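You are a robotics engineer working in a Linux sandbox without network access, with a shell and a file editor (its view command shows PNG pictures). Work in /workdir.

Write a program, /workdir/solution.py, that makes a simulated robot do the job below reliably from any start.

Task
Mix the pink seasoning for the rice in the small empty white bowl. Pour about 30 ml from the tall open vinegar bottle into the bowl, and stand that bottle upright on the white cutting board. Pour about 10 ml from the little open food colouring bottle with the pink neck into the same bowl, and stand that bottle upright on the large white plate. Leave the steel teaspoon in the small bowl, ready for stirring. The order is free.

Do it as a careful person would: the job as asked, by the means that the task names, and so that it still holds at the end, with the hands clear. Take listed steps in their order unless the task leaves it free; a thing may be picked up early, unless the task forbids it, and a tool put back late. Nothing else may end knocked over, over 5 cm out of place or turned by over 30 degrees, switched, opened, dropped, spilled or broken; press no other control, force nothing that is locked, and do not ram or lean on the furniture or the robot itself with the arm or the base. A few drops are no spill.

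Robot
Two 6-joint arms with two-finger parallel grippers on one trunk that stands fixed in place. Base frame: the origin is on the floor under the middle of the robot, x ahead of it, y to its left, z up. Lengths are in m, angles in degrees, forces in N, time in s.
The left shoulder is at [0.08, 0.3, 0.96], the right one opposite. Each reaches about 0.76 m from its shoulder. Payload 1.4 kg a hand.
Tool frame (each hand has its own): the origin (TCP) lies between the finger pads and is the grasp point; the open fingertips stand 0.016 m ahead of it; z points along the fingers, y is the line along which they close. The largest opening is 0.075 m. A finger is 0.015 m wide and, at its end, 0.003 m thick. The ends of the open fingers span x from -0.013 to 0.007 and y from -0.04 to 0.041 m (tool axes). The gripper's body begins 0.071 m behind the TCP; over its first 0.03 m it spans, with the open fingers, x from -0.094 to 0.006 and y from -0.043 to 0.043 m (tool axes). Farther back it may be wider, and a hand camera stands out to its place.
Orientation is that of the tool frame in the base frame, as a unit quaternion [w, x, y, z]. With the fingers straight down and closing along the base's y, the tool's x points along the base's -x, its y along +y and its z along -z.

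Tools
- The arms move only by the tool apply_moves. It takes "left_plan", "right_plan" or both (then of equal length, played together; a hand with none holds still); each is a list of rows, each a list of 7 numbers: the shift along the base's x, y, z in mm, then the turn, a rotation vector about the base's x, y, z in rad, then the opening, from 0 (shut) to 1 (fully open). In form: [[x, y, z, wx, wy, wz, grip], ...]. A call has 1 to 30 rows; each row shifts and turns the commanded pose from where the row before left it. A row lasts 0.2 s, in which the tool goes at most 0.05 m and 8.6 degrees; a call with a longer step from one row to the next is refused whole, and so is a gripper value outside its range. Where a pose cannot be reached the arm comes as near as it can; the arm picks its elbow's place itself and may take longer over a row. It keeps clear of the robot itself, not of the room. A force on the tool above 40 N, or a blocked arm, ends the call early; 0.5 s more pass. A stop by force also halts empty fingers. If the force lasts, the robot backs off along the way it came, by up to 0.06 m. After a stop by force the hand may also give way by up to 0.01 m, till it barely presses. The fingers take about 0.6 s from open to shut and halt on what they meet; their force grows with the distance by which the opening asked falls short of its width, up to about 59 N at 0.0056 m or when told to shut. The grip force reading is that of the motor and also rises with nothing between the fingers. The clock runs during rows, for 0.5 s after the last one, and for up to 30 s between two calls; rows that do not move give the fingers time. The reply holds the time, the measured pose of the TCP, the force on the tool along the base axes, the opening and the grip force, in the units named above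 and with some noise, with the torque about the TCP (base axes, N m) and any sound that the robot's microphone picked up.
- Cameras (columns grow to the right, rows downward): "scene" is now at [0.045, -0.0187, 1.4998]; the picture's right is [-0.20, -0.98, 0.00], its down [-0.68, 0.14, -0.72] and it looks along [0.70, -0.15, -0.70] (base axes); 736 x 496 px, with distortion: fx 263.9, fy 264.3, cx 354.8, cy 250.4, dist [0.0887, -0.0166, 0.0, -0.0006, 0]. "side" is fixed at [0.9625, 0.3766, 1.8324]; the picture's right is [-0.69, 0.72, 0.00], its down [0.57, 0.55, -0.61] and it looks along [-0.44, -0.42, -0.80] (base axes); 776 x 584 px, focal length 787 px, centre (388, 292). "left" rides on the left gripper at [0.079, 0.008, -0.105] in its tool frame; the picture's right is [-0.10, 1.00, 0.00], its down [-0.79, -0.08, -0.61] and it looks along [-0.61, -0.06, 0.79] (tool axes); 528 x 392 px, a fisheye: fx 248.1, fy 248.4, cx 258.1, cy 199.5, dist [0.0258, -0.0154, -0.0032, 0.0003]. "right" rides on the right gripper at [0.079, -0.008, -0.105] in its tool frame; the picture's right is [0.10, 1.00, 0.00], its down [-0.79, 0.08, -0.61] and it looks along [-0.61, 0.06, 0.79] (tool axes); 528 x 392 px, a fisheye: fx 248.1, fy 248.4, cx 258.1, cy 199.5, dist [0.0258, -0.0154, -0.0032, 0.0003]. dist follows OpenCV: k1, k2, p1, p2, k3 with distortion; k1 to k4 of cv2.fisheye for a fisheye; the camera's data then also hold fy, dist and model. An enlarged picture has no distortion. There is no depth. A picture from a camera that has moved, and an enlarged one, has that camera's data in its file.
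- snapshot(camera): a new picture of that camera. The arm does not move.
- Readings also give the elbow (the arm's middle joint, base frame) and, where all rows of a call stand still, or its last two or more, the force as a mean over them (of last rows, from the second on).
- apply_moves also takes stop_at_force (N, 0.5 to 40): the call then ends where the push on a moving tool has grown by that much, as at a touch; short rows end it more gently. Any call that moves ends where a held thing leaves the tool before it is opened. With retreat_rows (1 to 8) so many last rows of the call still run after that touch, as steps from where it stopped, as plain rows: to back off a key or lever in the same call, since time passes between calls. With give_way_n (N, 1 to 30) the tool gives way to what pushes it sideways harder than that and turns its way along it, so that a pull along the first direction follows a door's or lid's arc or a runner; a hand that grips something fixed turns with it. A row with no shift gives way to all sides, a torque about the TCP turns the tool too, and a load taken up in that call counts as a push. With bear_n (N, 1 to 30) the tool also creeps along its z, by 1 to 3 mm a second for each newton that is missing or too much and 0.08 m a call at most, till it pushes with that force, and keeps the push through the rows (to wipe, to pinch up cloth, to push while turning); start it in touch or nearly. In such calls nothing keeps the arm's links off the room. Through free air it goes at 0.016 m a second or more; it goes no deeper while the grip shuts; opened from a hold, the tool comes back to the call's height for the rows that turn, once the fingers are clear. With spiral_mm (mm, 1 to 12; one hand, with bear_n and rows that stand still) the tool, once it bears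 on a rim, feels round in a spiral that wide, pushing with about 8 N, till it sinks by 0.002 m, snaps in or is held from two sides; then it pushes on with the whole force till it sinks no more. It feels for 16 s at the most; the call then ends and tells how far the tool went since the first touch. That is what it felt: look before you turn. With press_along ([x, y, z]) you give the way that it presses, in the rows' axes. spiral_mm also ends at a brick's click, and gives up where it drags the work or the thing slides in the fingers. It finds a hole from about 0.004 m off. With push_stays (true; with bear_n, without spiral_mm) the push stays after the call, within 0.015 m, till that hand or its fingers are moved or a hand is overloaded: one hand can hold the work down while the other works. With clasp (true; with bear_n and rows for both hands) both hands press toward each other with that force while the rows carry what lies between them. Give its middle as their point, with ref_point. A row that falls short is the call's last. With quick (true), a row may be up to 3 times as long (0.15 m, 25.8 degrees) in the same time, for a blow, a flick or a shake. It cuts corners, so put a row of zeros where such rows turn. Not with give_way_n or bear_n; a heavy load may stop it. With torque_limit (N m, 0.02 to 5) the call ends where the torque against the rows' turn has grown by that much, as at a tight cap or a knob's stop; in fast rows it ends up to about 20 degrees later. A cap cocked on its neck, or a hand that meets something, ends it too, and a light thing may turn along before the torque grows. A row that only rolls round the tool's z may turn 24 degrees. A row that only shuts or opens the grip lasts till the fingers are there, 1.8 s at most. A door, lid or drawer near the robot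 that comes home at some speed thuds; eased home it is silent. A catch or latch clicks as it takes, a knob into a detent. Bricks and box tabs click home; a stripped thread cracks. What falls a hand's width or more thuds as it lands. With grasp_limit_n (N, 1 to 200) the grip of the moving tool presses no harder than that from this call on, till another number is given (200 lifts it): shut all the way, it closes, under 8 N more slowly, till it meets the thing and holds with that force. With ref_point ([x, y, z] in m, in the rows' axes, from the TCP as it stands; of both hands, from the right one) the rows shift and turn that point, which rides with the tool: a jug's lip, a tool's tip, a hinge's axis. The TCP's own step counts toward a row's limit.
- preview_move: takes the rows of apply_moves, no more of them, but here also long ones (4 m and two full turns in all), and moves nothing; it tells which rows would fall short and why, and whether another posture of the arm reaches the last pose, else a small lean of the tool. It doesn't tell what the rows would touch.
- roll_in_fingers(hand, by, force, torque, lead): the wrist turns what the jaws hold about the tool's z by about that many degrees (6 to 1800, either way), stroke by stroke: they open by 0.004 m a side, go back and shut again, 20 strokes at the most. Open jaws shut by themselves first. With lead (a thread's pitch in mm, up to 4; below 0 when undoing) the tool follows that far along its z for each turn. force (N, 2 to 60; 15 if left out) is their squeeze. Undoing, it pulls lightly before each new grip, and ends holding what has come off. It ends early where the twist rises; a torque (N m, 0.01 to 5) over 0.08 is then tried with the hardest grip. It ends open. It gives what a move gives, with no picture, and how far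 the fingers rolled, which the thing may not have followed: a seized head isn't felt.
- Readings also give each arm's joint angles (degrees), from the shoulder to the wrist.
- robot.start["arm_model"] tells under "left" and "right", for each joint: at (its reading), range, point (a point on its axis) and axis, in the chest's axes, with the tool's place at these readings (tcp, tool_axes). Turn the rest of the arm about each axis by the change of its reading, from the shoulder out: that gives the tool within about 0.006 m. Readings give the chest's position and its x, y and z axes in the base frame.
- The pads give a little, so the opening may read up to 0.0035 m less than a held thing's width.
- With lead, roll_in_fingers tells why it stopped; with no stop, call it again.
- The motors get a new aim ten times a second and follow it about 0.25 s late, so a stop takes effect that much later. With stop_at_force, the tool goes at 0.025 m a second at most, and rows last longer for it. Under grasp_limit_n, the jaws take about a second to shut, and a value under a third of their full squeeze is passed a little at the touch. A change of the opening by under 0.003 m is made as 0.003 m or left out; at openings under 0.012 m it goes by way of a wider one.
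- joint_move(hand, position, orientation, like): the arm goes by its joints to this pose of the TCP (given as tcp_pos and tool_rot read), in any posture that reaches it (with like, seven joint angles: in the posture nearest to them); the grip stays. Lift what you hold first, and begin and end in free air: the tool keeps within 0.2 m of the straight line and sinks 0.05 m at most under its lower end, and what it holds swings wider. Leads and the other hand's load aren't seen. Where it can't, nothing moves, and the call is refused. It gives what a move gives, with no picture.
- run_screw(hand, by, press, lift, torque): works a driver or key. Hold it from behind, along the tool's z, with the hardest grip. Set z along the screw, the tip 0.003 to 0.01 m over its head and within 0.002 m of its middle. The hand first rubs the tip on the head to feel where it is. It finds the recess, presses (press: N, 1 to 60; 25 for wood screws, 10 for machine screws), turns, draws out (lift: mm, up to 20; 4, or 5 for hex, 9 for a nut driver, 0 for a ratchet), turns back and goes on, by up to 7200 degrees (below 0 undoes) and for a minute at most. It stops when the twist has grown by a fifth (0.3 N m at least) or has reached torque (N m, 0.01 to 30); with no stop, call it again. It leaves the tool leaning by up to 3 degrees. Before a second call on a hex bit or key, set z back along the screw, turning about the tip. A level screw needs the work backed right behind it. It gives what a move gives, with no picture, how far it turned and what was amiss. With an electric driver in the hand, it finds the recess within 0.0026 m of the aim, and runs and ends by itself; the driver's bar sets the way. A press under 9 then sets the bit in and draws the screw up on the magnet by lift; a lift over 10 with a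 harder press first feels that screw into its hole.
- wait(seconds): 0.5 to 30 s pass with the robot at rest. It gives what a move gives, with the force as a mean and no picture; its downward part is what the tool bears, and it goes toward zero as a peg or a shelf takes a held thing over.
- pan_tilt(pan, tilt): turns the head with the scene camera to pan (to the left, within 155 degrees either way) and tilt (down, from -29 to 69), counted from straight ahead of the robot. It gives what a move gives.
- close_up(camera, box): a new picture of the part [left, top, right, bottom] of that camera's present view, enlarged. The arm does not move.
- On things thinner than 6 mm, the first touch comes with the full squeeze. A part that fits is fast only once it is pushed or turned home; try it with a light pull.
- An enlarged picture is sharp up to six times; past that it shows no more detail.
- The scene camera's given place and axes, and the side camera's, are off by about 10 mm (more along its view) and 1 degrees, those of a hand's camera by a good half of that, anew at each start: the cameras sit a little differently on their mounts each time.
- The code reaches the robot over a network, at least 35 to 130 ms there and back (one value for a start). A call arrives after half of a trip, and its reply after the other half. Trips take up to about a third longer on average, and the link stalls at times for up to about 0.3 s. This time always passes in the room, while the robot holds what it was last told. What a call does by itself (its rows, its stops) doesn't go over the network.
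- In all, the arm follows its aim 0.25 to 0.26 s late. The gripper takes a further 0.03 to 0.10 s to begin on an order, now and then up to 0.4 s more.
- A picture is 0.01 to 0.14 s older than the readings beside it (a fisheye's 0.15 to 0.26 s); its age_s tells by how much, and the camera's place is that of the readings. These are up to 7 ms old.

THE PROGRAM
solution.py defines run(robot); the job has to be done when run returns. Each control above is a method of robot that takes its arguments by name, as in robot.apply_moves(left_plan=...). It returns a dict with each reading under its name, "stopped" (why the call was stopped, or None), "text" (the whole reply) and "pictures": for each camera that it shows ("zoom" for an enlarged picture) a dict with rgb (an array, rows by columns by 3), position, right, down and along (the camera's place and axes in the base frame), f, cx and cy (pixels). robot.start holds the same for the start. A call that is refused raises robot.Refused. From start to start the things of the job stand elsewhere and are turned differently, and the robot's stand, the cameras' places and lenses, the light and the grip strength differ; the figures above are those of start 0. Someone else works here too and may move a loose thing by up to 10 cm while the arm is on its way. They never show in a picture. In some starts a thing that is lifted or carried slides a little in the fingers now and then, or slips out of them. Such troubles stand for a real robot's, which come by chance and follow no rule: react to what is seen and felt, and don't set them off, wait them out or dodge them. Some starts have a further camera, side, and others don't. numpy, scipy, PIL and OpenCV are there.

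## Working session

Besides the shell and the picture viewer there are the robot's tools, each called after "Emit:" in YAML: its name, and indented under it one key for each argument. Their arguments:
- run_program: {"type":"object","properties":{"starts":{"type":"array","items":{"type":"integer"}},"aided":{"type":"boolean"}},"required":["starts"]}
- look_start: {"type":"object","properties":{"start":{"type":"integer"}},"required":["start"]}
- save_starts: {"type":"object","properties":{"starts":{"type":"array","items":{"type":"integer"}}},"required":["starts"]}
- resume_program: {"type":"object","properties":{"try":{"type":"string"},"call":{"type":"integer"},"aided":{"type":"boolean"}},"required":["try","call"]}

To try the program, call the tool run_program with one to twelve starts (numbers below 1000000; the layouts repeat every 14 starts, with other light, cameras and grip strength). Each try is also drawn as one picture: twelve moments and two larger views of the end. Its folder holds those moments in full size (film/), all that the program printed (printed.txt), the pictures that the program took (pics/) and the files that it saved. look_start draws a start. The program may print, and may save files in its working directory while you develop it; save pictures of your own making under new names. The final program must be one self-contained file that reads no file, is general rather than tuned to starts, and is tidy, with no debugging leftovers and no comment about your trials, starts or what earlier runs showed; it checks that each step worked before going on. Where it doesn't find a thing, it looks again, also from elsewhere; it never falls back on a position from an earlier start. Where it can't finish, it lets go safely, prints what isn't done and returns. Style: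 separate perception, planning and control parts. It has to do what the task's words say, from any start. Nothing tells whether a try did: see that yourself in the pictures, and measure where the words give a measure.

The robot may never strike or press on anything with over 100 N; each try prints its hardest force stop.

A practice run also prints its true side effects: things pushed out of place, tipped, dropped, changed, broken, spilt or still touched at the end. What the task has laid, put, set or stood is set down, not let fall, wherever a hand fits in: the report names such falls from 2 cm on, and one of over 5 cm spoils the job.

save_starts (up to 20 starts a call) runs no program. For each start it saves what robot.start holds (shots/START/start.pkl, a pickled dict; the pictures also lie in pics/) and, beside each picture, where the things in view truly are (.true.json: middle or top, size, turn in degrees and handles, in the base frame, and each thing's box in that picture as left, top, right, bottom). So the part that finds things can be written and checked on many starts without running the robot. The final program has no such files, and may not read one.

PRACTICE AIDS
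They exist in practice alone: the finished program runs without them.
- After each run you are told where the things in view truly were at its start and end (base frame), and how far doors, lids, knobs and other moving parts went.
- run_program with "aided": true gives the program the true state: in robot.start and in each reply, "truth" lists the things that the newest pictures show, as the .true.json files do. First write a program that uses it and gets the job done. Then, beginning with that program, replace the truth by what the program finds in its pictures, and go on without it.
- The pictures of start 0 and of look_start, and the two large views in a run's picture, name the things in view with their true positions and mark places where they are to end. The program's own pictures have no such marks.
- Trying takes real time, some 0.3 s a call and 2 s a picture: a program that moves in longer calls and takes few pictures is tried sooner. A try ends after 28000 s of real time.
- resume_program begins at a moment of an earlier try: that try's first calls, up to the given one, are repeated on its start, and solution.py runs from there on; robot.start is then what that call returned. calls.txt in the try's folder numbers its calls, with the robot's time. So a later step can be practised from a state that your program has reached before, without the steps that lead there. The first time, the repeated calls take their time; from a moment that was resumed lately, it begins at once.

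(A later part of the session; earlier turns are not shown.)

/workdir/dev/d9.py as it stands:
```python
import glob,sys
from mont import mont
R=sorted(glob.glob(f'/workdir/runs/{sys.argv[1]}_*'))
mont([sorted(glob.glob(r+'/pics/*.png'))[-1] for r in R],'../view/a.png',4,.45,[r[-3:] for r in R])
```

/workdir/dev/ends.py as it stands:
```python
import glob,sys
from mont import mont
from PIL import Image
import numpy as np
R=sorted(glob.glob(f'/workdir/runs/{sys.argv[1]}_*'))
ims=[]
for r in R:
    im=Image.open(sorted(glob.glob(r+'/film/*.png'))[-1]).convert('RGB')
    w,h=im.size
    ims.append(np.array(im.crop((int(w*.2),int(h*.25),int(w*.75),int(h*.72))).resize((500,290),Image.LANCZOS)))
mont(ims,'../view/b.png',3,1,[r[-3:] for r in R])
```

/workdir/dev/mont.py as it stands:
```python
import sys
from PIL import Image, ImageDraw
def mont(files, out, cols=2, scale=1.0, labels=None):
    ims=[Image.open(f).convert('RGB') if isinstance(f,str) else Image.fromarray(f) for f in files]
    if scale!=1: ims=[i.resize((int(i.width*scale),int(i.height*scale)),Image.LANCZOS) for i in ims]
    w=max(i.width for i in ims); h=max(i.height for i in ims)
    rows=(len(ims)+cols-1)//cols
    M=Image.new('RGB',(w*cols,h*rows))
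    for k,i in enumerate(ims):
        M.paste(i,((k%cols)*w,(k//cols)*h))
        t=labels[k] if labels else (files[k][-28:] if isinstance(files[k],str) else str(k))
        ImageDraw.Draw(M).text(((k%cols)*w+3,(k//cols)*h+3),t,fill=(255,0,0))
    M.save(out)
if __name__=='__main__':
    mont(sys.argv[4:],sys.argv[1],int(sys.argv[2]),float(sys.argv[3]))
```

```bash
cd /workdir/dev; python3 - <<'E'
import glob,json
from mont import mont
fs=[];ls=[]
for s in (344,298,303):
    P=sorted(glob.glob(f'../runs/074_start{s}/pics/*.png'))
    h=[f for f in P if f.endswith(('left.png','right.png'))][-3:]+[P[-1]]
    fs+=h; ls+=[f'{s} '+f.split('/')[-1] for f in h]
mont(fs,'../view/a.png',4,.6,ls)
E
sed -n '/# ---- spoon ----/,/# ---- when a step/p' parts/50_job.py; sed -n '/def way_down/,/def lookouts/p' parts/30_planning.py; cmp ../solution.py final_073.py && echo same; grep -nE "open\(|pickle|truth|start [0-9]|debug|TODO" ../solution.py
```

```text
    # ---- spoon ----

    def add_spoon(self):
        arm = self.holder()
        self.survey()
        if not (arm and arm.holds()):
            if self.spoon_taken and self.scene.spoon_in_bowl(self.content()):
                self.finished.add("spoon")
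                self.last_pool = self.scene.pool()
                return True
            self.survey("spoon")
            if sum(self.spoon_misses.values()) > 1:
                self.search_by_hand(["spoon"])
            arm = self.take_spoon()
        if arm.load:
            self.lay_spoon(arm)
        return False

    def take_spoon(self):
        """Lifts the spoon by its handle, or only draws it away from the bowl if it lies too near for that."""
        options = [(*self.planner(arm).take_spoon(), arm) for arm in self.arms.values()]
        cost, load, arm = min(options, key=lambda option: option[0] + 2 * self.spoon_misses[option[2].hand])
        if not np.isfinite(cost):
            raise Setback("no grip on the spoon can be reached")
        spoon = self.pinch_spoon(arm, load)
        self.spoon_taken |= load.secure
        try:
            if any(load.drawn):
                arm.move(shift(z=0.002) @ load.tool_for(spoon), GENTLE)
                spoon = self.scene.scoop = shift(*load.drawn) @ spoon
                arm.move(shift(z=0.002) @ load.tool_for(spoon), GENTLE)
        finally:
            if not load.secure:
                arm.load = None
                arm.set_fingers(load.opening)
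            arm.move(shift(z=SPOON_HOVER) @ load.tool_for(spoon), GENTLE)
        if load.secure and not arm.holds():
            raise Setback("the spoon has slipped out of the fingers")
        return arm

    def pinch_spoon(self, arm, load):
        """Shuts the fingers on the spoon, their tips on the counter. Gives the spoon's pose."""
        planner = self.planner(arm)
        spoon, lookouts = planner.things["spoon"], planner.spoon_lookouts(load, self.cameras[arm.hand].sees)
        arm.set_fingers(load.opening, grasp_limit_n=200)
        self.go(arm, spoon @ lookouts[0])
        for shuts in (False, True):  # the first touch tells the counter's height, which sharpens the second look
            spoon = self.sight_spoon(arm, spoon, lookouts)
            way = self.planner(arm).way_down(load.tool_for(spoon))
            try:
                self.touch_counter(arm, spoon, way)
                if shuts:
                    arm.set_fingers(0)
                    self.link.wait(0.5)
                    load.hold, arm.load = inv(arm.pose()) @ spoon, load
            finally:
                if not arm.holds():
                    self.back_out(arm, load, way)
        if not arm.load:
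            self.spoon_misses[arm.hand] += 1
            raise Setback("the fingers have missed the spoon")
        return spoon

    def touch_counter(self, arm, spoon, way):
        """Comes down round the spoon until a fingertip is on the counter, and takes in its height."""
        top, _, _, near, low, grip = way
        arm.move(top)
        arm.move(near)
        arm.settle()
        if scoop_is_missing(self.cameras[arm.hand].room_view()[0], spoon):
            raise Setback("the spoon has gone from under the hand")
        arm.move(low, GENTLE)
        if not arm.lower_to_touch(grip):
            raise Setback("the fingertips meet no counter")
        tips = place(shift(*grid((-0.005, 0.006), np.array([-0.5, 0.5]) * arm.width()), 0.016))
        lowest = tips[carry(arm.pose(), tips)[:, 2].argmin()]
        if abs(carry(arm.pose(), lowest[None])[0, 2] - COUNTER) > 0.03:
            raise Setback("the fingertips have met something else than the counter")
        arm.learn(lowest, COUNTER)

    @staticmethod
    def back_out(arm, load, way):
        if arm.grip == 0:
            arm.set_fingers(load.opening)
        for pose in way[[-2, 0]]:
            if pose[2, 3] > arm.aim[2, 3]:
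                arm.move(pose, GENTLE)

    def sight_spoon(self, arm, expected, lookouts):
        for lookout in lookouts:
            arm.move(expected @ lookout)
            arm.settle()
            spoon = self.cameras[arm.hand].spoon(expected)
            if spoon is not None:
                self.scene.scoop = spoon
                if apart(spoon, expected) > apart(end_for_end(spoon), expected):
                    raise Setback("the spoon lies the other way round")
                self.scene.agree(arm.hand, "spoon", spoon)
                return spoon
        self.spoon_misses[arm.hand] += 1
        raise Setback("the spoon is not where it was")

    def lay_spoon(self, arm):
        cost, pose = self.planner(arm).lay(arm.load)
        if not np.isfinite(cost):
            raise Setback("the bowl cannot be reached with the spoon")
        self.bring_spoon(arm, pose)
        self.scene.check_unmoved("bowl")
        self.release_spoon(arm, pose)

    def bring_spoon(self, arm, pose):
        self.go(arm, shift(z=SPOON_HOVER) @ arm.load.tool_for(pose))
        arm.settle()

    def release_spoon(self, arm, pose):
        if not arm.holds():
            raise Setback("the spoon has slipped out of the fingers")
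        arm.move(shift(z=0.02) @ arm.load.tool_for(pose))
        arm.settle()
        arm.move(shift(z=-0.002) @ arm.load.tool_for(pose), GENTLE)
        arm.load = None
        self.scene.things["spoon"] = inv(self.scene.offset(arm.hand)) @ pose
        arm.set_fingers(0.024)
        arm.move(shift(z=SPOON_HOVER) @ arm.aim, GENTLE)

    # ---- when a step cannot be finished ----
    def way_down(self, grips):
        """The ways (..., step, 4, 4) down to grips on the spoon. Near the bowl they slant in under its rim."""
        bowl = self.things["bowl"]
        slant = np.clip((0.125 - apart(grips, bowl)) / 0.03, 0, 1)[..., None]
        moves = circle(slant * np.maximum(WAY_DOWN - 0.015, 0), WAY_DOWN, heading(place(grips - bowl))[..., None])
        return shift(*np.moveaxis(moves, -1, 0)) @ grips[..., None, :, :]

    def cost_by_spoon(self, tools, opening, load=None):
        """Cost of ways low over the counter. The bowl gets a wide berth, since a touch on its rim tips it."""
        balls, bowl = hand_balls(opening), replace(self, things={"bowl": self.things["bowl"]})
        gap = bowl.gap_to_things(carry(tools, balls[:, :3]), balls[:, 3]).min(-1)
        return (self.without("spoon").cost(tools, opening + 2 * FINGER_PLAY, load, low_tips=True)
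                + 8 * self.tightness(gap, 0.006))

    def draw_clear(self, load):
        """How to draw the spoon out from under the bowl's rim: for lifting it, or for a better grip."""
        far, toward = grid((0, 0.025, 0.05) if load.secure else (0.05, 0.08), HEADINGS[::2])
        moves = circle(far[:, None] * (0.5, 1, 1, 1), np.array([0, 0, 0.03, 0.055]), toward[:, None])
        tools = load.tool_for(shift(*np.moveaxis(moves, -1, 0)) @ self.things["spoon"])
        centres, radii = self.load_balls(load, tools[:, 1])
        cost = self.cost_by_spoon(tools, load.opening, load) + 15 * far
        cost += 200 * np.clip(EDGE_SHY - centres[..., 0].min(-1), 0, np.maximum(-moves[:, 1, 0], 0))
        cost += 5 * (far > 0) * on_board(self.things["board"], centres, -0.02).any(-1)
        if not load.secure:
            cost += self.tightness(self.without("spoon").gap_to_things(centres[:, 2:], radii[2:]), 0.04)
        cost, index = cheapest(cost)
        return cost, replace(load, drawn=tuple(moves[index][1, :2]))

    def take_spoon(self):
        """A grip with the fingertips on the counter: one with which the spoon can be laid, or else an end grip."""
        options, lean = [], np.arange(-30, 31, 6)
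        by_bowl = apart(middle_of("spoon", self.things["spoon"]), self.things["bowl"]) < 0.13
        for grip in SPOON_GRIPS + (SPOON_END_GRIPS if by_bowl else ()):
            along, opening, extra = grip
            for toward, pitch in zip(*grid((0, 180), np.arange(46, 111, 8))):
                grips = (shift(along) @ turn(X, lean) @ turn(Z, toward) @ turn(Y, pitch) @ LEVEL_TOOL
                         @ shift(z=-0.016))
                cost = self.cost_by_spoon(self.way_down(self.things["spoon"] @ grips), opening)
                cost, index = cheapest(cost + (lean / (11 if along > 0.05 else 5)) ** 2 + (lean / 16) ** 4)
                load = Load("spoon", inv(grips[index]), 0.008, opening, secure=grip in SPOON_GRIPS)
                if not load.secure:  # an end is found well only by a camera that looks down on the spoon
                    cost += ((place(grips[index] @ shift(*HAND_CAMERA))[0] - SPOON_LENGTH / 2) / 0.09) ** 2
                options.append((cost + extra + ((pitch - 80) / 50) ** 2, load))
        best = np.inf, None
        for cost, load in sorted(options, key=lambda option: option[0]):
            if cost < best[0]:
                drawing, load = self.draw_clear(load)
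                cost += drawing / 3 + (self.lay(load)[0] if load.secure else EXTRA_CARRY)
                best = min(best, (cost, load), key=lambda option: option[0])
        return best

    def spoon_lookouts(self, load, sees):
        """Poses near the grip, in the spoon's frame, from which the hand's camera sees the whole spoon.

        The shiny handle may look like the counter from one of them, and stand out from the next.
        """
        along, up = np.arange(-0.08, 0.081, 0.01), np.array([[0.085], [0.11], [SPOON_HOVER], [0.135]])
        poses = load.tool_for(shift(along, 0, up))
        spoon = place(shift(*grid(np.linspace(-0.02, SPOON_LENGTH + 0.02, 6), (-0.006, 0.006))))
        cost = self.cost_by_spoon((self.things["spoon"] @ poses)[:, :, None], load.opening)
        cost += 30 * (~sees(carry(inv(poses), spoon), load.opening)).mean(-1) + 300 * along ** 2
        return [poses[k, cost[k].argmin()] for k in range(len(up)) if cost[k].min() < cost.min() + 6]

    def lookouts(self):
same
```

View /workdir/view/a.png

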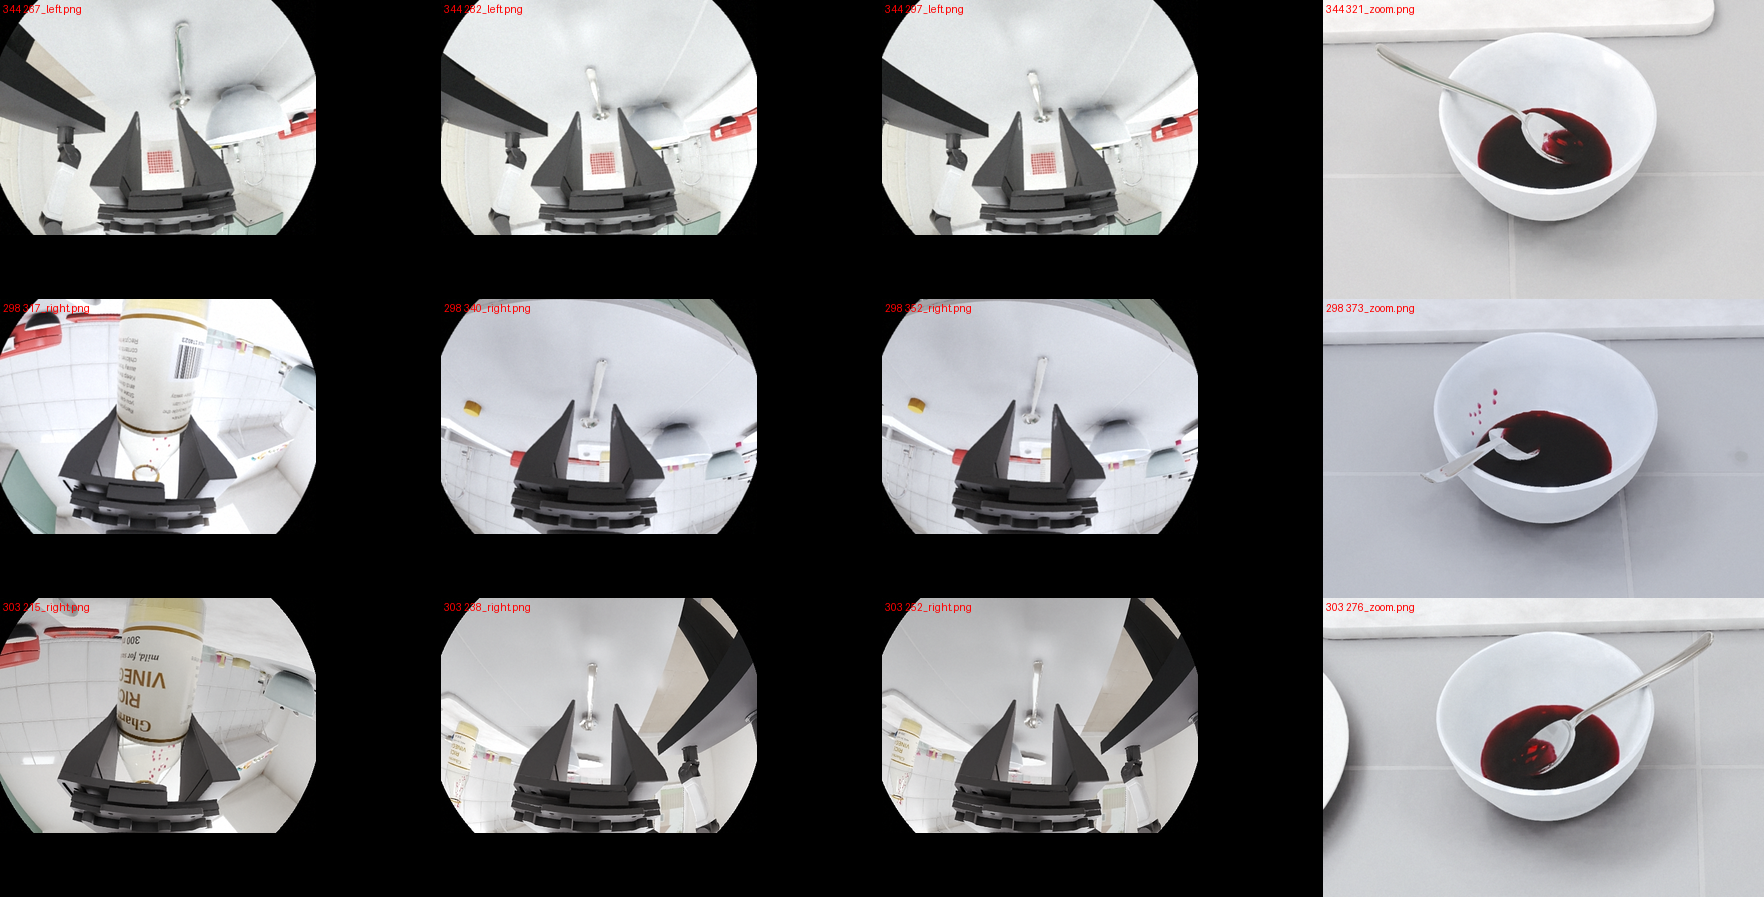

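Emit:
run_program:
  starts: [357,358,359,360,361,362,363,364,365,366,367,368]

```text
start 357: the program ran to its end; ended at 850 s after 505 calls; force stops 0; side effects: none; picture: runs/075_start357/film.png
truly, at the start (base frame, m): rice vinegar bottle middle [0.687, -0.268, 0.999], turned 53.0 degrees; small rice bowl middle [0.563, -0.138, 0.93], turned 70.0 degrees; board top [0.815, -0.02, 0.911], turned -88.0 degrees; food colouring bottle middle [0.648, 0.002, 0.943], turned -78.0 degrees; serving plate top [0.488, 0.258, 0.906], turned 174.0 degrees; teaspoon middle [0.414, -0.032, 0.907], turned -98.0 degrees; serving plate middle [0.488, 0.258, 0.91], turned 174.0 degrees; vinegar cap middle [0.55, -0.4, 0.908], turned -90.0 degrees; right unit drawer middle [0.627, -0.3, 0.78], slid to 0.0 (shut 0.0, open 0.475); colouring cap middle [0.65, 0.33, 0.908], turned -90.0 degrees; right middle cupboard door middle [0.429, 0.176, 0.51], turned to 0.0 degrees (shut 0.0, open 108.0)
truly, at the end (base frame, m): rice vinegar bottle middle [0.727, 0.114, 1.01], turned 92.0 degrees; small rice bowl middle [0.563, -0.138, 0.93], turned 70.0 degrees; board top [0.815, -0.02, 0.911], turned -89.0 degrees; food colouring bottle middle [0.492, 0.245, 0.949], turned -50.0 degrees; serving plate top [0.488, 0.258, 0.906], turned 174.0 degrees; teaspoon middle [0.59, -0.118, 0.949], turned -156.0 degrees
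truly, parts that move: right unit drawer slides from 0 (shut) to 475 (open) mm: 0 at the start, 0 to 0 on the way, 0 at the end; right middle cupboard door turns from 0 (shut) to 108 (open) degrees: 0 at the start, 0 to 0 on the way, 0 at the end; lunch box catch turns from 0 (shut) to 100 (open) degrees: 0 at the start, 0 to 0 on the way, 0 at the end; lunch box lid turns from 0 (shut) to 105 (open) degrees: -0 at the start, -0 to -0 on the way, -0 at the end
Trying again: the right arm has stopped in row 10 (right hand): the held thing left the tool; the commanded pose is now the measured one
Trying again: the fingers have missed the spoon
Trying again: the fingers have missed the spoon
Trying again: the fingers have missed the spoon
Trying again: the fingers have missed the spoon
Done: 9.0 of 10 ml colouring poured
Done: colouring bottle on the plate
Done: 28.2 of 30 ml vinegar poured
Done: vinegar bottle on the board
Done: spoon in the bowl
Done: 38.9 ml of the mix kept in the bowl

start 358: the program ran to its end; ended at 457 s after 274 calls; force stops 0; side effects: none; picture: runs/075_start358/film.png
truly, at the start (base frame, m): rice vinegar bottle middle [0.44, -0.178, 0.999], turned -157.0 degrees; small rice bowl middle [0.524, -0.049, 0.93], turned 66.0 degrees; board top [0.765, 0.03, 0.911], turned -88.0 degrees; food colouring bottle middle [0.584, 0.116, 0.943], turned 26.0 degrees; serving plate top [0.468, 0.379, 0.906], turned -95.0 degrees; teaspoon middle [0.41, -0.05, 0.907], turned -90.0 degrees; vinegar cap middle [0.5, -0.35, 0.908], turned -90.0 degrees; serving plate middle [0.468, 0.379, 0.91], turned -95.0 degrees; right unit drawer middle [0.577, -0.25, 0.78], slid to 0.0 (shut 0.0, open 0.475); colouring cap middle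 [0.6, 0.38, 0.908], turned -90.0 degrees; right middle cupboard door middle [0.379, 0.226, 0.51], turned to 0.0 degrees (shut 0.0, open 108.0)
truly, at the end (base frame, m): rice vinegar bottle middle [0.706, 0.091, 1.01], turned -132.0 degrees; small rice bowl middle [0.524, -0.049, 0.93], turned 66.0 degrees; board top [0.765, 0.03, 0.911], turned -89.0 degrees; food colouring bottle middle [0.48, 0.377, 0.949], turned 51.0 degrees; serving plate top [0.468, 0.379, 0.906], turned -95.0 degrees; teaspoon middle [0.54, -0.016, 0.95], turned -104.0 degrees; serving plate middle [0.468, 0.379, 0.91], turned -95.0 degrees
truly, parts that move: right unit drawer slides from 0 (shut) to 475 (open) mm: 0 at the start, 0 to 0 on the way, 0 at the end; right middle cupboard door turns from 0 (shut) to 108 (open) degrees: 0 at the start, 0 to 0 on the way, 0 at the end
Trying again: the spoon has gone from under the hand
Done: 10.0 of 10 ml colouring poured
Done: colouring bottle on the plate
Done: 28.3 of 30 ml vinegar poured
Done: vinegar bottle on the board
Done: spoon in the bowl
Done: 39.9 ml of the mix kept in the bowl

start 359: the program ran to its end; ended at 389 s after 240 calls; force stops 0; side effects: none; picture: runs/075_start359/film.png
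truly, at the start (base frame, m): rice vinegar bottle middle [0.558, -0.1, 0.999], turned 16.0 degrees; small rice bowl middle [0.519, 0.055, 0.93], turned 121.0 degrees; board top [0.765, 0.03, 0.911], turned -88.0 degrees; food colouring bottle middle [0.391, 0.064, 0.943], turned -163.0 degrees; serving plate top [0.52, 0.27, 0.906], turned -90.0 degrees; teaspoon middle [0.418, -0.108, 0.907], turned 81.0 degrees; serving plate middle [0.52, 0.27, 0.91], turned -90.0 degrees; vinegar cap middle [0.5, -0.35, 0.908], turned -90.0 degrees; right unit drawer middle [0.577, -0.25, 0.78], slid to 0.0 (shut 0.0, open 0.475); colouring cap middle [0.6, 0.38, 0.908], turned -90.0 degrees; right middle cupboard door middle [0.379, 0.226, 0.51], turned to 0.0 degrees (shut 0.0, open 108.0)
truly, at the end (base frame, m): rice vinegar bottle middle [0.705, -0.08, 1.01], turned -4.0 degrees; small rice bowl middle [0.519, 0.055, 0.93], turned 121.0 degrees; board top [0.765, 0.03, 0.911], turned -89.0 degrees; food colouring bottle middle [0.527, 0.278, 0.949], turned -138.0 degrees; serving plate top [0.52, 0.27, 0.906], turned -90.0 degrees; teaspoon middle [0.495, 0.075, 0.948], turned -37.0 degrees
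truly, parts that move: right unit drawer slides from 0 (shut) to 475 (open) mm: 0 at the start, 0 to 0 on the way, 0 at the end; right middle cupboard door turns from 0 (shut) to 108 (open) degrees: 0 at the start, 0 to 0 on the way, 0 at the end; lunch box catch turns from 0 (shut) to 100 (open) degrees: 0 at the start, 0 to 0 on the way, 0 at the end
Done: 9.4 of 10 ml colouring poured
Done: colouring bottle on the plate
Done: 27.5 of 30 ml vinegar poured
Done: vinegar bottle on the board
Done: spoon in the bowl
Done: 39.1 ml of the mix kept in the bowl

start 360: the program ran to its end; ended at 485 s after 288 calls; force stops 0; side effects: none; picture: runs/075_start360/film.png
truly, at the start (base frame, m): rice vinegar bottle middle [0.528, -0.256, 0.999], turned -111.0 degrees; small rice bowl middle [0.6, -0.107, 0.93], turned 179.0 degrees; board top [0.815, -0.02, 0.911], turned -88.0 degrees; food colouring bottle middle [0.512, 0.001, 0.943], turned 116.0 degrees; serving plate top [0.464, 0.208, 0.906], turned -1.0 degrees; teaspoon middle [0.441, -0.05, 0.907], turned 101.0 degrees; serving plate middle [0.464, 0.208, 0.91], turned -1.0 degrees; vinegar cap middle [0.55, -0.4, 0.908], turned -90.0 degrees; right unit drawer middle [0.627, -0.3, 0.78], slid to 0.0 (shut 0.0, open 0.475); colouring cap middle [0.65, 0.33, 0.908], turned -90.0 degrees; right middle cupboard door middle [0.429, 0.176, 0.51], turned to 0.0 degrees (shut 0.0, open 108.0)
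truly, at the end (base frame, m): rice vinegar bottle middle [0.756, -0.148, 1.01], turned -88.0 degrees; small rice bowl middle [0.6, -0.107, 0.93], turned 179.0 degrees; board top [0.815, -0.02, 0.911], turned -89.0 degrees; food colouring bottle middle [0.469, 0.204, 0.949], turned 154.0 degrees; serving plate top [0.464, 0.208, 0.906], turned -1.0 degrees; teaspoon middle [0.599, -0.143, 0.95], turned 108.0 degrees
truly, parts that move: right unit drawer slides from 0 (shut) to 475 (open) mm: 0 at the start, 0 to 0 on the way, 0 at the end; right middle cupboard door turns from 0 (shut) to 108 (open) degrees: 0 at the start, 0 to 0 on the way, 0 at the end; lunch box catch turns from 0 (shut) to 100 (open) degrees: 0 at the start, 0 to 0 on the way, 0 at the end
Trying again: the colouring is not quite where it was expected
Trying again: the spoon is not quite where it was expected
Done: 10.5 of 10 ml colouring poured
Done: colouring bottle on the plate
Done: 28.1 of 30 ml vinegar poured
Done: vinegar bottle on the board
Done: spoon in the bowl
Done: 39.9 ml of the mix kept in the bowl

start 361: the program ran to its end; ended at 404 s after 240 calls; force stops 0; side effects: none; picture: runs/075_start361/film.png
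truly, at the start (base frame, m): rice vinegar bottle middle [0.574, -0.292, 0.999], turned 67.0 degrees; small rice bowl middle [0.528, 0.059, 0.93], turned 39.0 degrees; board top [0.765, 0.08, 0.911], turned -88.0 degrees; food colouring bottle middle [0.383, 0.19, 0.943], turned -17.0 degrees; serving plate top [0.52, 0.32, 0.906], turned -90.0 degrees; teaspoon middle [0.39, 0.041, 0.907], turned 111.0 degrees; vinegar cap middle [0.5, -0.3, 0.908], turned -90.0 degrees; serving plate middle [0.52, 0.32, 0.91], turned -90.0 degrees; right unit drawer middle [0.577, -0.2, 0.78], slid to 0.0 (shut 0.0, open 0.475); colouring cap middle [0.6, 0.43, 0.908], turned -90.0 degrees; right middle cupboard door middle [0.379, 0.276, 0.51], turned to 0.0 degrees (shut 0.0, open 108.0)
truly, at the end (base frame, m): rice vinegar bottle middle [0.705, -0.019, 1.01], turned 111.0 degrees; small rice bowl middle [0.528, 0.059, 0.93], turned 39.0 degrees; board top [0.765, 0.08, 0.911], turned -89.0 degrees; food colouring bottle middle [0.527, 0.326, 0.949], turned -2.0 degrees; serving plate top [0.52, 0.32, 0.906], turned -90.0 degrees; teaspoon middle [0.554, 0.033, 0.95], turned 143.0 degrees
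truly, parts that move: right unit drawer slides from 0 (shut) to 475 (open) mm: 0 at the start, 0 to 0 on the way, 0 at the end; right middle cupboard door turns from 0 (shut) to 108 (open) degrees: 0 at the start, 0 to 0 on the way, 0 at the end; lunch box catch turns from 0 (shut) to 100 (open) degrees: 0 at the start, 0 to 0 on the way, 0 at the end; lunch box lid turns from 0 (shut) to 105 (open) degrees: -0 at the start, -0 to -0 on the way, -0 at the end
Done: 9.4 of 10 ml colouring poured
Done: colouring bottle on the plate
Done: 29.2 of 30 ml vinegar poured
Done: vinegar bottle on the board
Done: spoon in the bowl
Done: 40.2 ml of the mix kept in the bowl

start 362: the program ran to its end; ended at 405 s after 248 calls; force stops 0; side effects: none; picture: runs/075_start362/film.png
truly, at the start (base frame, m): rice vinegar bottle middle [0.55, -0.15, 0.999], turned 102.0 degrees; small rice bowl middle [0.595, -0.03, 0.93], turned 105.0 degrees; board top [0.815, -0.02, 0.911], turned -88.0 degrees; food colouring bottle middle [0.473, 0.054, 0.943], turned 7.0 degrees; serving plate top [0.487, 0.229, 0.906], turned -104.0 degrees; teaspoon middle [0.409, -0.114, 0.907], turned 89.0 degrees; serving plate middle [0.487, 0.229, 0.91], turned -104.0 degrees; vinegar cap middle [0.55, -0.4, 0.908], turned -90.0 degrees; right unit drawer middle [0.627, -0.3, 0.78], slid to 0.0 (shut 0.0, open 0.475); colouring cap middle [0.65, 0.33, 0.908], turned -90.0 degrees; right middle cupboard door middle [0.429, 0.176, 0.51], turned to 0.0 degrees (shut 0.0, open 108.0)
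truly, at the end (base frame, m): rice vinegar bottle middle [0.743, -0.112, 1.01], turned 87.0 degrees; small rice bowl middle [0.595, -0.03, 0.93], turned 106.0 degrees; board top [0.815, -0.02, 0.911], turned -89.0 degrees; food colouring bottle middle [0.488, 0.233, 0.949], turned 30.0 degrees; serving plate top [0.487, 0.229, 0.906], turned -104.0 degrees; teaspoon middle [0.632, -0.035, 0.95], turned 160.0 degrees
truly, parts that move: right unit drawer slides from 0 (shut) to 475 (open) mm: 0 at the start, 0 to 0 on the way, 0 at the end; right middle cupboard door turns from 0 (shut) to 108 (open) degrees: 0 at the start, 0 to 0 on the way, 0 at the end
Done: 9.3 of 10 ml colouring poured
Done: colouring bottle on the plate
Done: 33.2 of 30 ml vinegar poured
Done: vinegar bottle on the board
Done: spoon in the bowl
Done: 44.3 ml of the mix kept in the bowl

start 363: the program ran to its end; ended at 584 s after 334 calls; force stops 0; side effects: none; picture: runs/075_start363/film.png
truly, at the start (base frame, m): rice vinegar bottle middle [0.384, -0.239, 0.999], turned 55.0 degrees; small rice bowl middle [0.527, -0.084, 0.93], turned -21.0 degrees; board top [0.765, 0.03, 0.911], turned -88.0 degrees; food colouring bottle middle [0.574, 0.077, 0.943], turned 134.0 degrees; serving plate top [0.52, 0.27, 0.906], turned -90.0 degrees; teaspoon middle [0.392, -0.083, 0.907], turned 90.0 degrees; vinegar cap middle [0.5, -0.35, 0.908], turned -90.0 degrees; serving plate middle [0.52, 0.27, 0.91], turned -90.0 degrees; colouring cap middle [0.6, 0.38, 0.908], turned -90.0 degrees; right unit drawer middle [0.577, -0.25, 0.78], slid to 0.0 (shut 0.0, open 0.475); right middle cupboard door middle [0.379, 0.226, 0.51], turned to 0.0 degrees (shut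 0.0, open 108.0)
truly, at the end (base frame, m): rice vinegar bottle middle [0.693, 0.049, 1.01], turned 92.0 degrees; small rice bowl middle [0.527, -0.084, 0.93], turned -21.0 degrees; board top [0.765, 0.03, 0.911], turned -89.0 degrees; food colouring bottle middle [0.527, 0.256, 0.949], turned 141.0 degrees; serving plate top [0.52, 0.27, 0.906], turned -90.0 degrees; teaspoon middle [0.558, -0.111, 0.952], turned 146.0 degrees
truly, parts that move: right unit drawer slides from 0 (shut) to 475 (open) mm: 0 at the start, 0 to 0 on the way, 0 at the end; right middle cupboard door turns from 0 (shut) to 108 (open) degrees: 0 at the start, 0 to 0 on the way, 0 at the end; lunch box catch turns from 0 (shut) to 100 (open) degrees: 0 at the start, 0 to 0 on the way, 0 at the end
Trying again: the fingers have missed the spoon
Trying again: the fingers have missed the spoon
Done: 9.9 of 10 ml colouring poured
Done: colouring bottle on the plate
Done: 29.6 of 30 ml vinegar poured
Done: vinegar bottle on the board
Done: spoon in the bowl
Done: 41.4 ml of the mix kept in the bowl

start 364: the program ran to its end; ended at 416 s after 252 calls; force stops 0; side effects: none; picture: runs/075_start364/film.png
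truly, at the start (base frame, m): rice vinegar bottle middle [0.629, -0.229, 0.999], turned -92.0 degrees; small rice bowl middle [0.502, -0.042, 0.93], turned 126.0 degrees; board top [0.815, -0.02, 0.911], turned -88.0 degrees; food colouring bottle middle [0.62, -0.039, 0.943], turned -17.0 degrees; serving plate top [0.57, 0.22, 0.906], turned -90.0 degrees; teaspoon middle [0.452, -0.214, 0.907], turned -162.0 degrees; vinegar cap middle [0.55, -0.4, 0.908], turned -90.0 degrees; serving plate middle [0.57, 0.22, 0.91], turned -90.0 degrees; right unit drawer middle [0.627, -0.3, 0.78], slid to 0.0 (shut 0.0, open 0.475); colouring cap middle [0.65, 0.33, 0.908], turned -90.0 degrees; right middle cupboard door middle [0.429, 0.176, 0.51], turned to 0.0 degrees (shut 0.0, open 108.0)
truly, at the end (base frame, m): rice vinegar bottle middle [0.74, -0.095, 1.01], turned -85.0 degrees; small rice bowl middle [0.502, -0.042, 0.93], turned 126.0 degrees; board top [0.815, -0.02, 0.911], turned -88.0 degrees; food colouring bottle middle [0.574, 0.219, 0.949], turned 7.0 degrees; serving plate top [0.57, 0.22, 0.906], turned -90.0 degrees; teaspoon middle [0.532, -0.031, 0.948], turned -151.0 degrees; vinegar cap middle [0.55, -0.4, 0.908], turned -90.0 degrees
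truly, parts that move: right unit drawer slides from 0 (shut) to 475 (open) mm: 0 at the start, 0 to 0 on the way, 0 at the end; right middle cupboard door turns from 0 (shut) to 108 (open) degrees: 0 at the start, 0 to 0 on the way, 0 at the end; lunch box catch turns from 0 (shut) to 100 (open) degrees: 0 at the start, 0 to 0 on the way, 0 at the end
Done: 10.4 of 10 ml colouring poured
Done: colouring bottle on the plate
Done: 28.4 of 30 ml vinegar poured
Done: vinegar bottle on the board
Done: spoon in the bowl
Done: 39.8 ml of the mix kept in the bowl

start 365: the program ran to its end; ended at 444 s after 277 calls; force stops 0; side effects: none; picture: runs/075_start365/film.png
truly, at the start (base frame, m): rice vinegar bottle middle [0.526, -0.28, 0.999], turned 117.0 degrees; small rice bowl middle [0.552, -0.116, 0.93], turned 173.0 degrees; board top [0.765, -0.07, 0.911], turned -88.0 degrees; food colouring bottle middle [0.42, 0.016, 0.943], turned 169.0 degrees; serving plate top [0.435, 0.205, 0.906], turned 89.0 degrees; teaspoon middle [0.379, -0.257, 0.907], turned 92.0 degrees; serving plate middle [0.435, 0.205, 0.91], turned 89.0 degrees; vinegar cap middle [0.5, -0.45, 0.908], turned -90.0 degrees; right unit drawer middle [0.577, -0.35, 0.78], slid to 0.0 (shut 0.0, open 0.475); colouring cap middle [0.6, 0.28, 0.908], turned -90.0 degrees; left middle cupboard door middle [0.379, 0.574, 0.51], turned to 0.0 degrees (shut 0.0, open 108.0)
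truly, at the end (base frame, m): rice vinegar bottle middle [0.705, -0.206, 1.01], turned 82.0 degrees; small rice bowl middle [0.552, -0.116, 0.93], turned 173.0 degrees; board top [0.765, -0.07, 0.911], turned -88.0 degrees; food colouring bottle middle [0.436, 0.207, 0.949], turned 178.0 degrees; serving plate top [0.435, 0.205, 0.906], turned 89.0 degrees; teaspoon middle [0.586, -0.126, 0.949], turned -179.0 degrees; vinegar cap middle [0.5, -0.45, 0.908], turned -90.0 degrees
truly, parts that move: right unit drawer slides from 0 (shut) to 475 (open) mm: 0 at the start, 0 to 0 on the way, 0 at the end; left middle cupboard door turns from 0 (shut) to 108 (open) degrees: 0 at the start, 0 to 0 on the way, 0 at the end; lunch box catch turns from 0 (shut) to 100 (open) degrees: 0 at the start, 0 to 0 on the way, 0 at the end
Trying again: the right arm has stopped in row 9 (right hand): the held thing left the tool; the commanded pose is now the measured one
Done: 10.2 of 10 ml colouring poured
Done: colouring bottle on the plate
Done: 31.8 of 30 ml vinegar poured
Done: vinegar bottle on the board
Done: spoon in the bowl
Done: 42.8 ml of the mix kept in the bowl

start 366: the program ran to its end; ended at 388 s after 241 calls; force stops 0; side effects: none; picture: runs/075_start366/film.png
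truly, at the start (base frame, m): rice vinegar bottle middle [0.568, -0.224, 0.999], turned -75.0 degrees; small rice bowl middle [0.529, -0.008, 0.93], turned -125.0 degrees; board top [0.765, 0.03, 0.911], turned -88.0 degrees; food colouring bottle middle [0.482, 0.126, 0.943], turned 71.0 degrees; serving plate top [0.52, 0.27, 0.906], turned -90.0 degrees; teaspoon middle [0.372, 0.066, 0.907], turned -75.0 degrees; serving plate middle [0.52, 0.27, 0.91], turned -90.0 degrees; vinegar cap middle [0.5, -0.35, 0.908], turned -90.0 degrees; right unit drawer middle [0.577, -0.25, 0.78], slid to 0.0 (shut 0.0, open 0.475); colouring cap middle [0.6, 0.38, 0.908], turned -90.0 degrees; right middle cupboard door middle [0.379, 0.226, 0.51], turned to 0.0 degrees (shut 0.0, open 108.0)
truly, at the end (base frame, m): rice vinegar bottle middle [0.71, -0.077, 1.01], turned -56.0 degrees; small rice bowl middle [0.529, -0.008, 0.93], turned -125.0 degrees; board top [0.765, 0.03, 0.911], turned -88.0 degrees; food colouring bottle middle [0.525, 0.273, 0.949], turned 105.0 degrees; serving plate top [0.52, 0.27, 0.906], turned -90.0 degrees; teaspoon middle [0.546, 0.025, 0.95], turned -101.0 degrees
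truly, parts that move: right unit drawer slides from 0 (shut) to 475 (open) mm: 0 at the start, 0 to 0 on the way, 0 at the end; right middle cupboard door turns from 0 (shut) to 108 (open) degrees: 0 at the start, 0 to 0 on the way, 0 at the end; lunch box catch turns from 0 (shut) to 100 (open) degrees: 0 at the start, 0 to 0 on the way, 0 at the end; lunch box lid turns from 0 (shut) to 105 (open) degrees: -0 at the start, -0 to -0 on the way, -0 at the end
Done: 10.7 of 10 ml colouring poured
Done: colouring bottle on the plate
Done: 27.2 of 30 ml vinegar poured
Done: vinegar bottle on the board
Done: spoon in the bowl
Done: 39.6 ml of the mix kept in the bowl

start 367: the program ran to its end; ended at 415 s after 251 calls; force stops 0; side effects: none; picture: runs/075_start367/film.png
truly, at the start (base frame, m): rice vinegar bottle middle [0.547, -0.33, 0.999], turned -12.0 degrees; small rice bowl middle [0.524, -0.128, 0.93], turned 158.0 degrees; board top [0.765, -0.02, 0.911], turned -88.0 degrees; food colouring bottle middle [0.546, 0.04, 0.943], turned -7.0 degrees; serving plate top [0.445, 0.232, 0.906], turned 112.0 degrees; teaspoon middle [0.418, -0.164, 0.907], turned -89.0 degrees; serving plate middle [0.445, 0.232, 0.91], turned 112.0 degrees; vinegar cap middle [0.5, -0.4, 0.908], turned -90.0 degrees; right unit drawer middle [0.577, -0.3, 0.78], slid to 0.0 (shut 0.0, open 0.475); colouring cap middle [0.6, 0.33, 0.908], turned -90.0 degrees; right middle cupboard door middle [0.379, 0.176, 0.51], turned to 0.0 degrees (shut 0.0, open 108.0)
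truly, at the end (base frame, m): rice vinegar bottle middle [0.703, -0.147, 1.01], turned 22.0 degrees; small rice bowl middle [0.524, -0.128, 0.93], turned 158.0 degrees; board top [0.765, -0.02, 0.911], turned -88.0 degrees; food colouring bottle middle [0.437, 0.218, 0.949], turned 23.0 degrees; serving plate top [0.445, 0.232, 0.906], turned 112.0 degrees; teaspoon middle [0.554, -0.122, 0.948], turned -171.0 degrees; vinegar cap middle [0.5, -0.4, 0.908], turned -90.0 degrees
truly, parts that move: right unit drawer slides from 0 (shut) to 475 (open) mm: 0 at the start, 0 to 0 on the way, 0 at the end; right middle cupboard door turns from 0 (shut) to 108 (open) degrees: 0 at the start, 0 to 0 on the way, 0 at the end; lunch box catch turns from 0 (shut) to 100 (open) degrees: 0 at the start, 0 to 0 on the way, 0 at the end; lunch box lid turns from 0 (shut) to 105 (open) degrees: -0 at the start, -0 to -0 on the way, -0 at the end
Done: 8.9 of 10 ml colouring poured
Done: colouring bottle on the plate
Done: 31.5 of 30 ml vinegar poured
Done: vinegar bottle on the board
Done: spoon in the bowl
Done: 42.8 ml of the mix kept in the bowl

start 368: the program ran to its end; ended at 449 s after 263 calls; force stops 0; side effects: none; picture: runs/075_start368/film.png
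truly, at the start (base frame, m): rice vinegar bottle middle [0.692, -0.32, 0.999], turned 90.0 degrees; small rice bowl middle [0.57, -0.035, 0.93], turned 4.0 degrees; board top [0.815, -0.02, 0.911], turned -88.0 degrees; food colouring bottle middle [0.425, 0.054, 0.943], turned 75.0 degrees; serving plate top [0.487, 0.273, 0.906], turned -20.0 degrees; teaspoon middle [0.507, -0.195, 0.907], turned -1.0 degrees; serving plate middle [0.487, 0.273, 0.91], turned -20.0 degrees; vinegar cap middle [0.55, -0.4, 0.908], turned -90.0 degrees; right unit drawer middle [0.627, -0.3, 0.78], slid to 0.0 (shut 0.0, open 0.475); colouring cap middle [0.65, 0.33, 0.908], turned -90.0 degrees; right middle cupboard door middle [0.429, 0.176, 0.51], turned to 0.0 degrees (shut 0.0, open 108.0)
truly, at the end (base frame, m): rice vinegar bottle middle [0.749, -0.108, 1.01], turned 114.0 degrees; small rice bowl middle [0.57, -0.035, 0.93], turned 4.0 degrees; board top [0.815, -0.02, 0.911], turned -89.0 degrees; food colouring bottle middle [0.496, 0.274, 0.949], turned 111.0 degrees; serving plate top [0.487, 0.273, 0.906], turned -20.0 degrees; teaspoon middle [0.583, -0.065, 0.949], turned 100.0 degrees
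truly, parts that move: right unit drawer slides from 0 (shut) to 475 (open) mm: 0 at the start, 0 to 0 on the way, 0 at the end; right middle cupboard door turns from 0 (shut) to 108 (open) degrees: 0 at the start, 0 to 0 on the way, 0 at the end; lunch box catch turns from 0 (shut) to 100 (open) degrees: 0 at the start, 0 to 0 on the way, 0 at the end; lunch box lid turns from 0 (shut) to 105 (open) degrees: -0 at the start, -0 to -0 on the way, -0 at the end
Trying again: the spoon has gone from under the hand
Done: 10.5 of 10 ml colouring poured
Done: colouring bottle on the plate
Done: 32.8 of 30 ml vinegar poured
Done: vinegar bottle on the board
Done: spoon in the bowl
Done: 44.7 ml of the mix kept in the bowl
```

```bash
cd /workdir; cmp solution.py dev/final_073.py && echo same; cd dev; timeout 200 python3 d9.py 075; timeout 200 python3 ends.py 075; ls -la /workdir/view/a.png /workdir/view/b.png
```

```text
same
-rw-r--r-- 1 agent agent 1087846 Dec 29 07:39 /workdir/view/a.png
-rw-r--r-- 1 agent agent 1355722 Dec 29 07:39 /workdir/view/b.png
```

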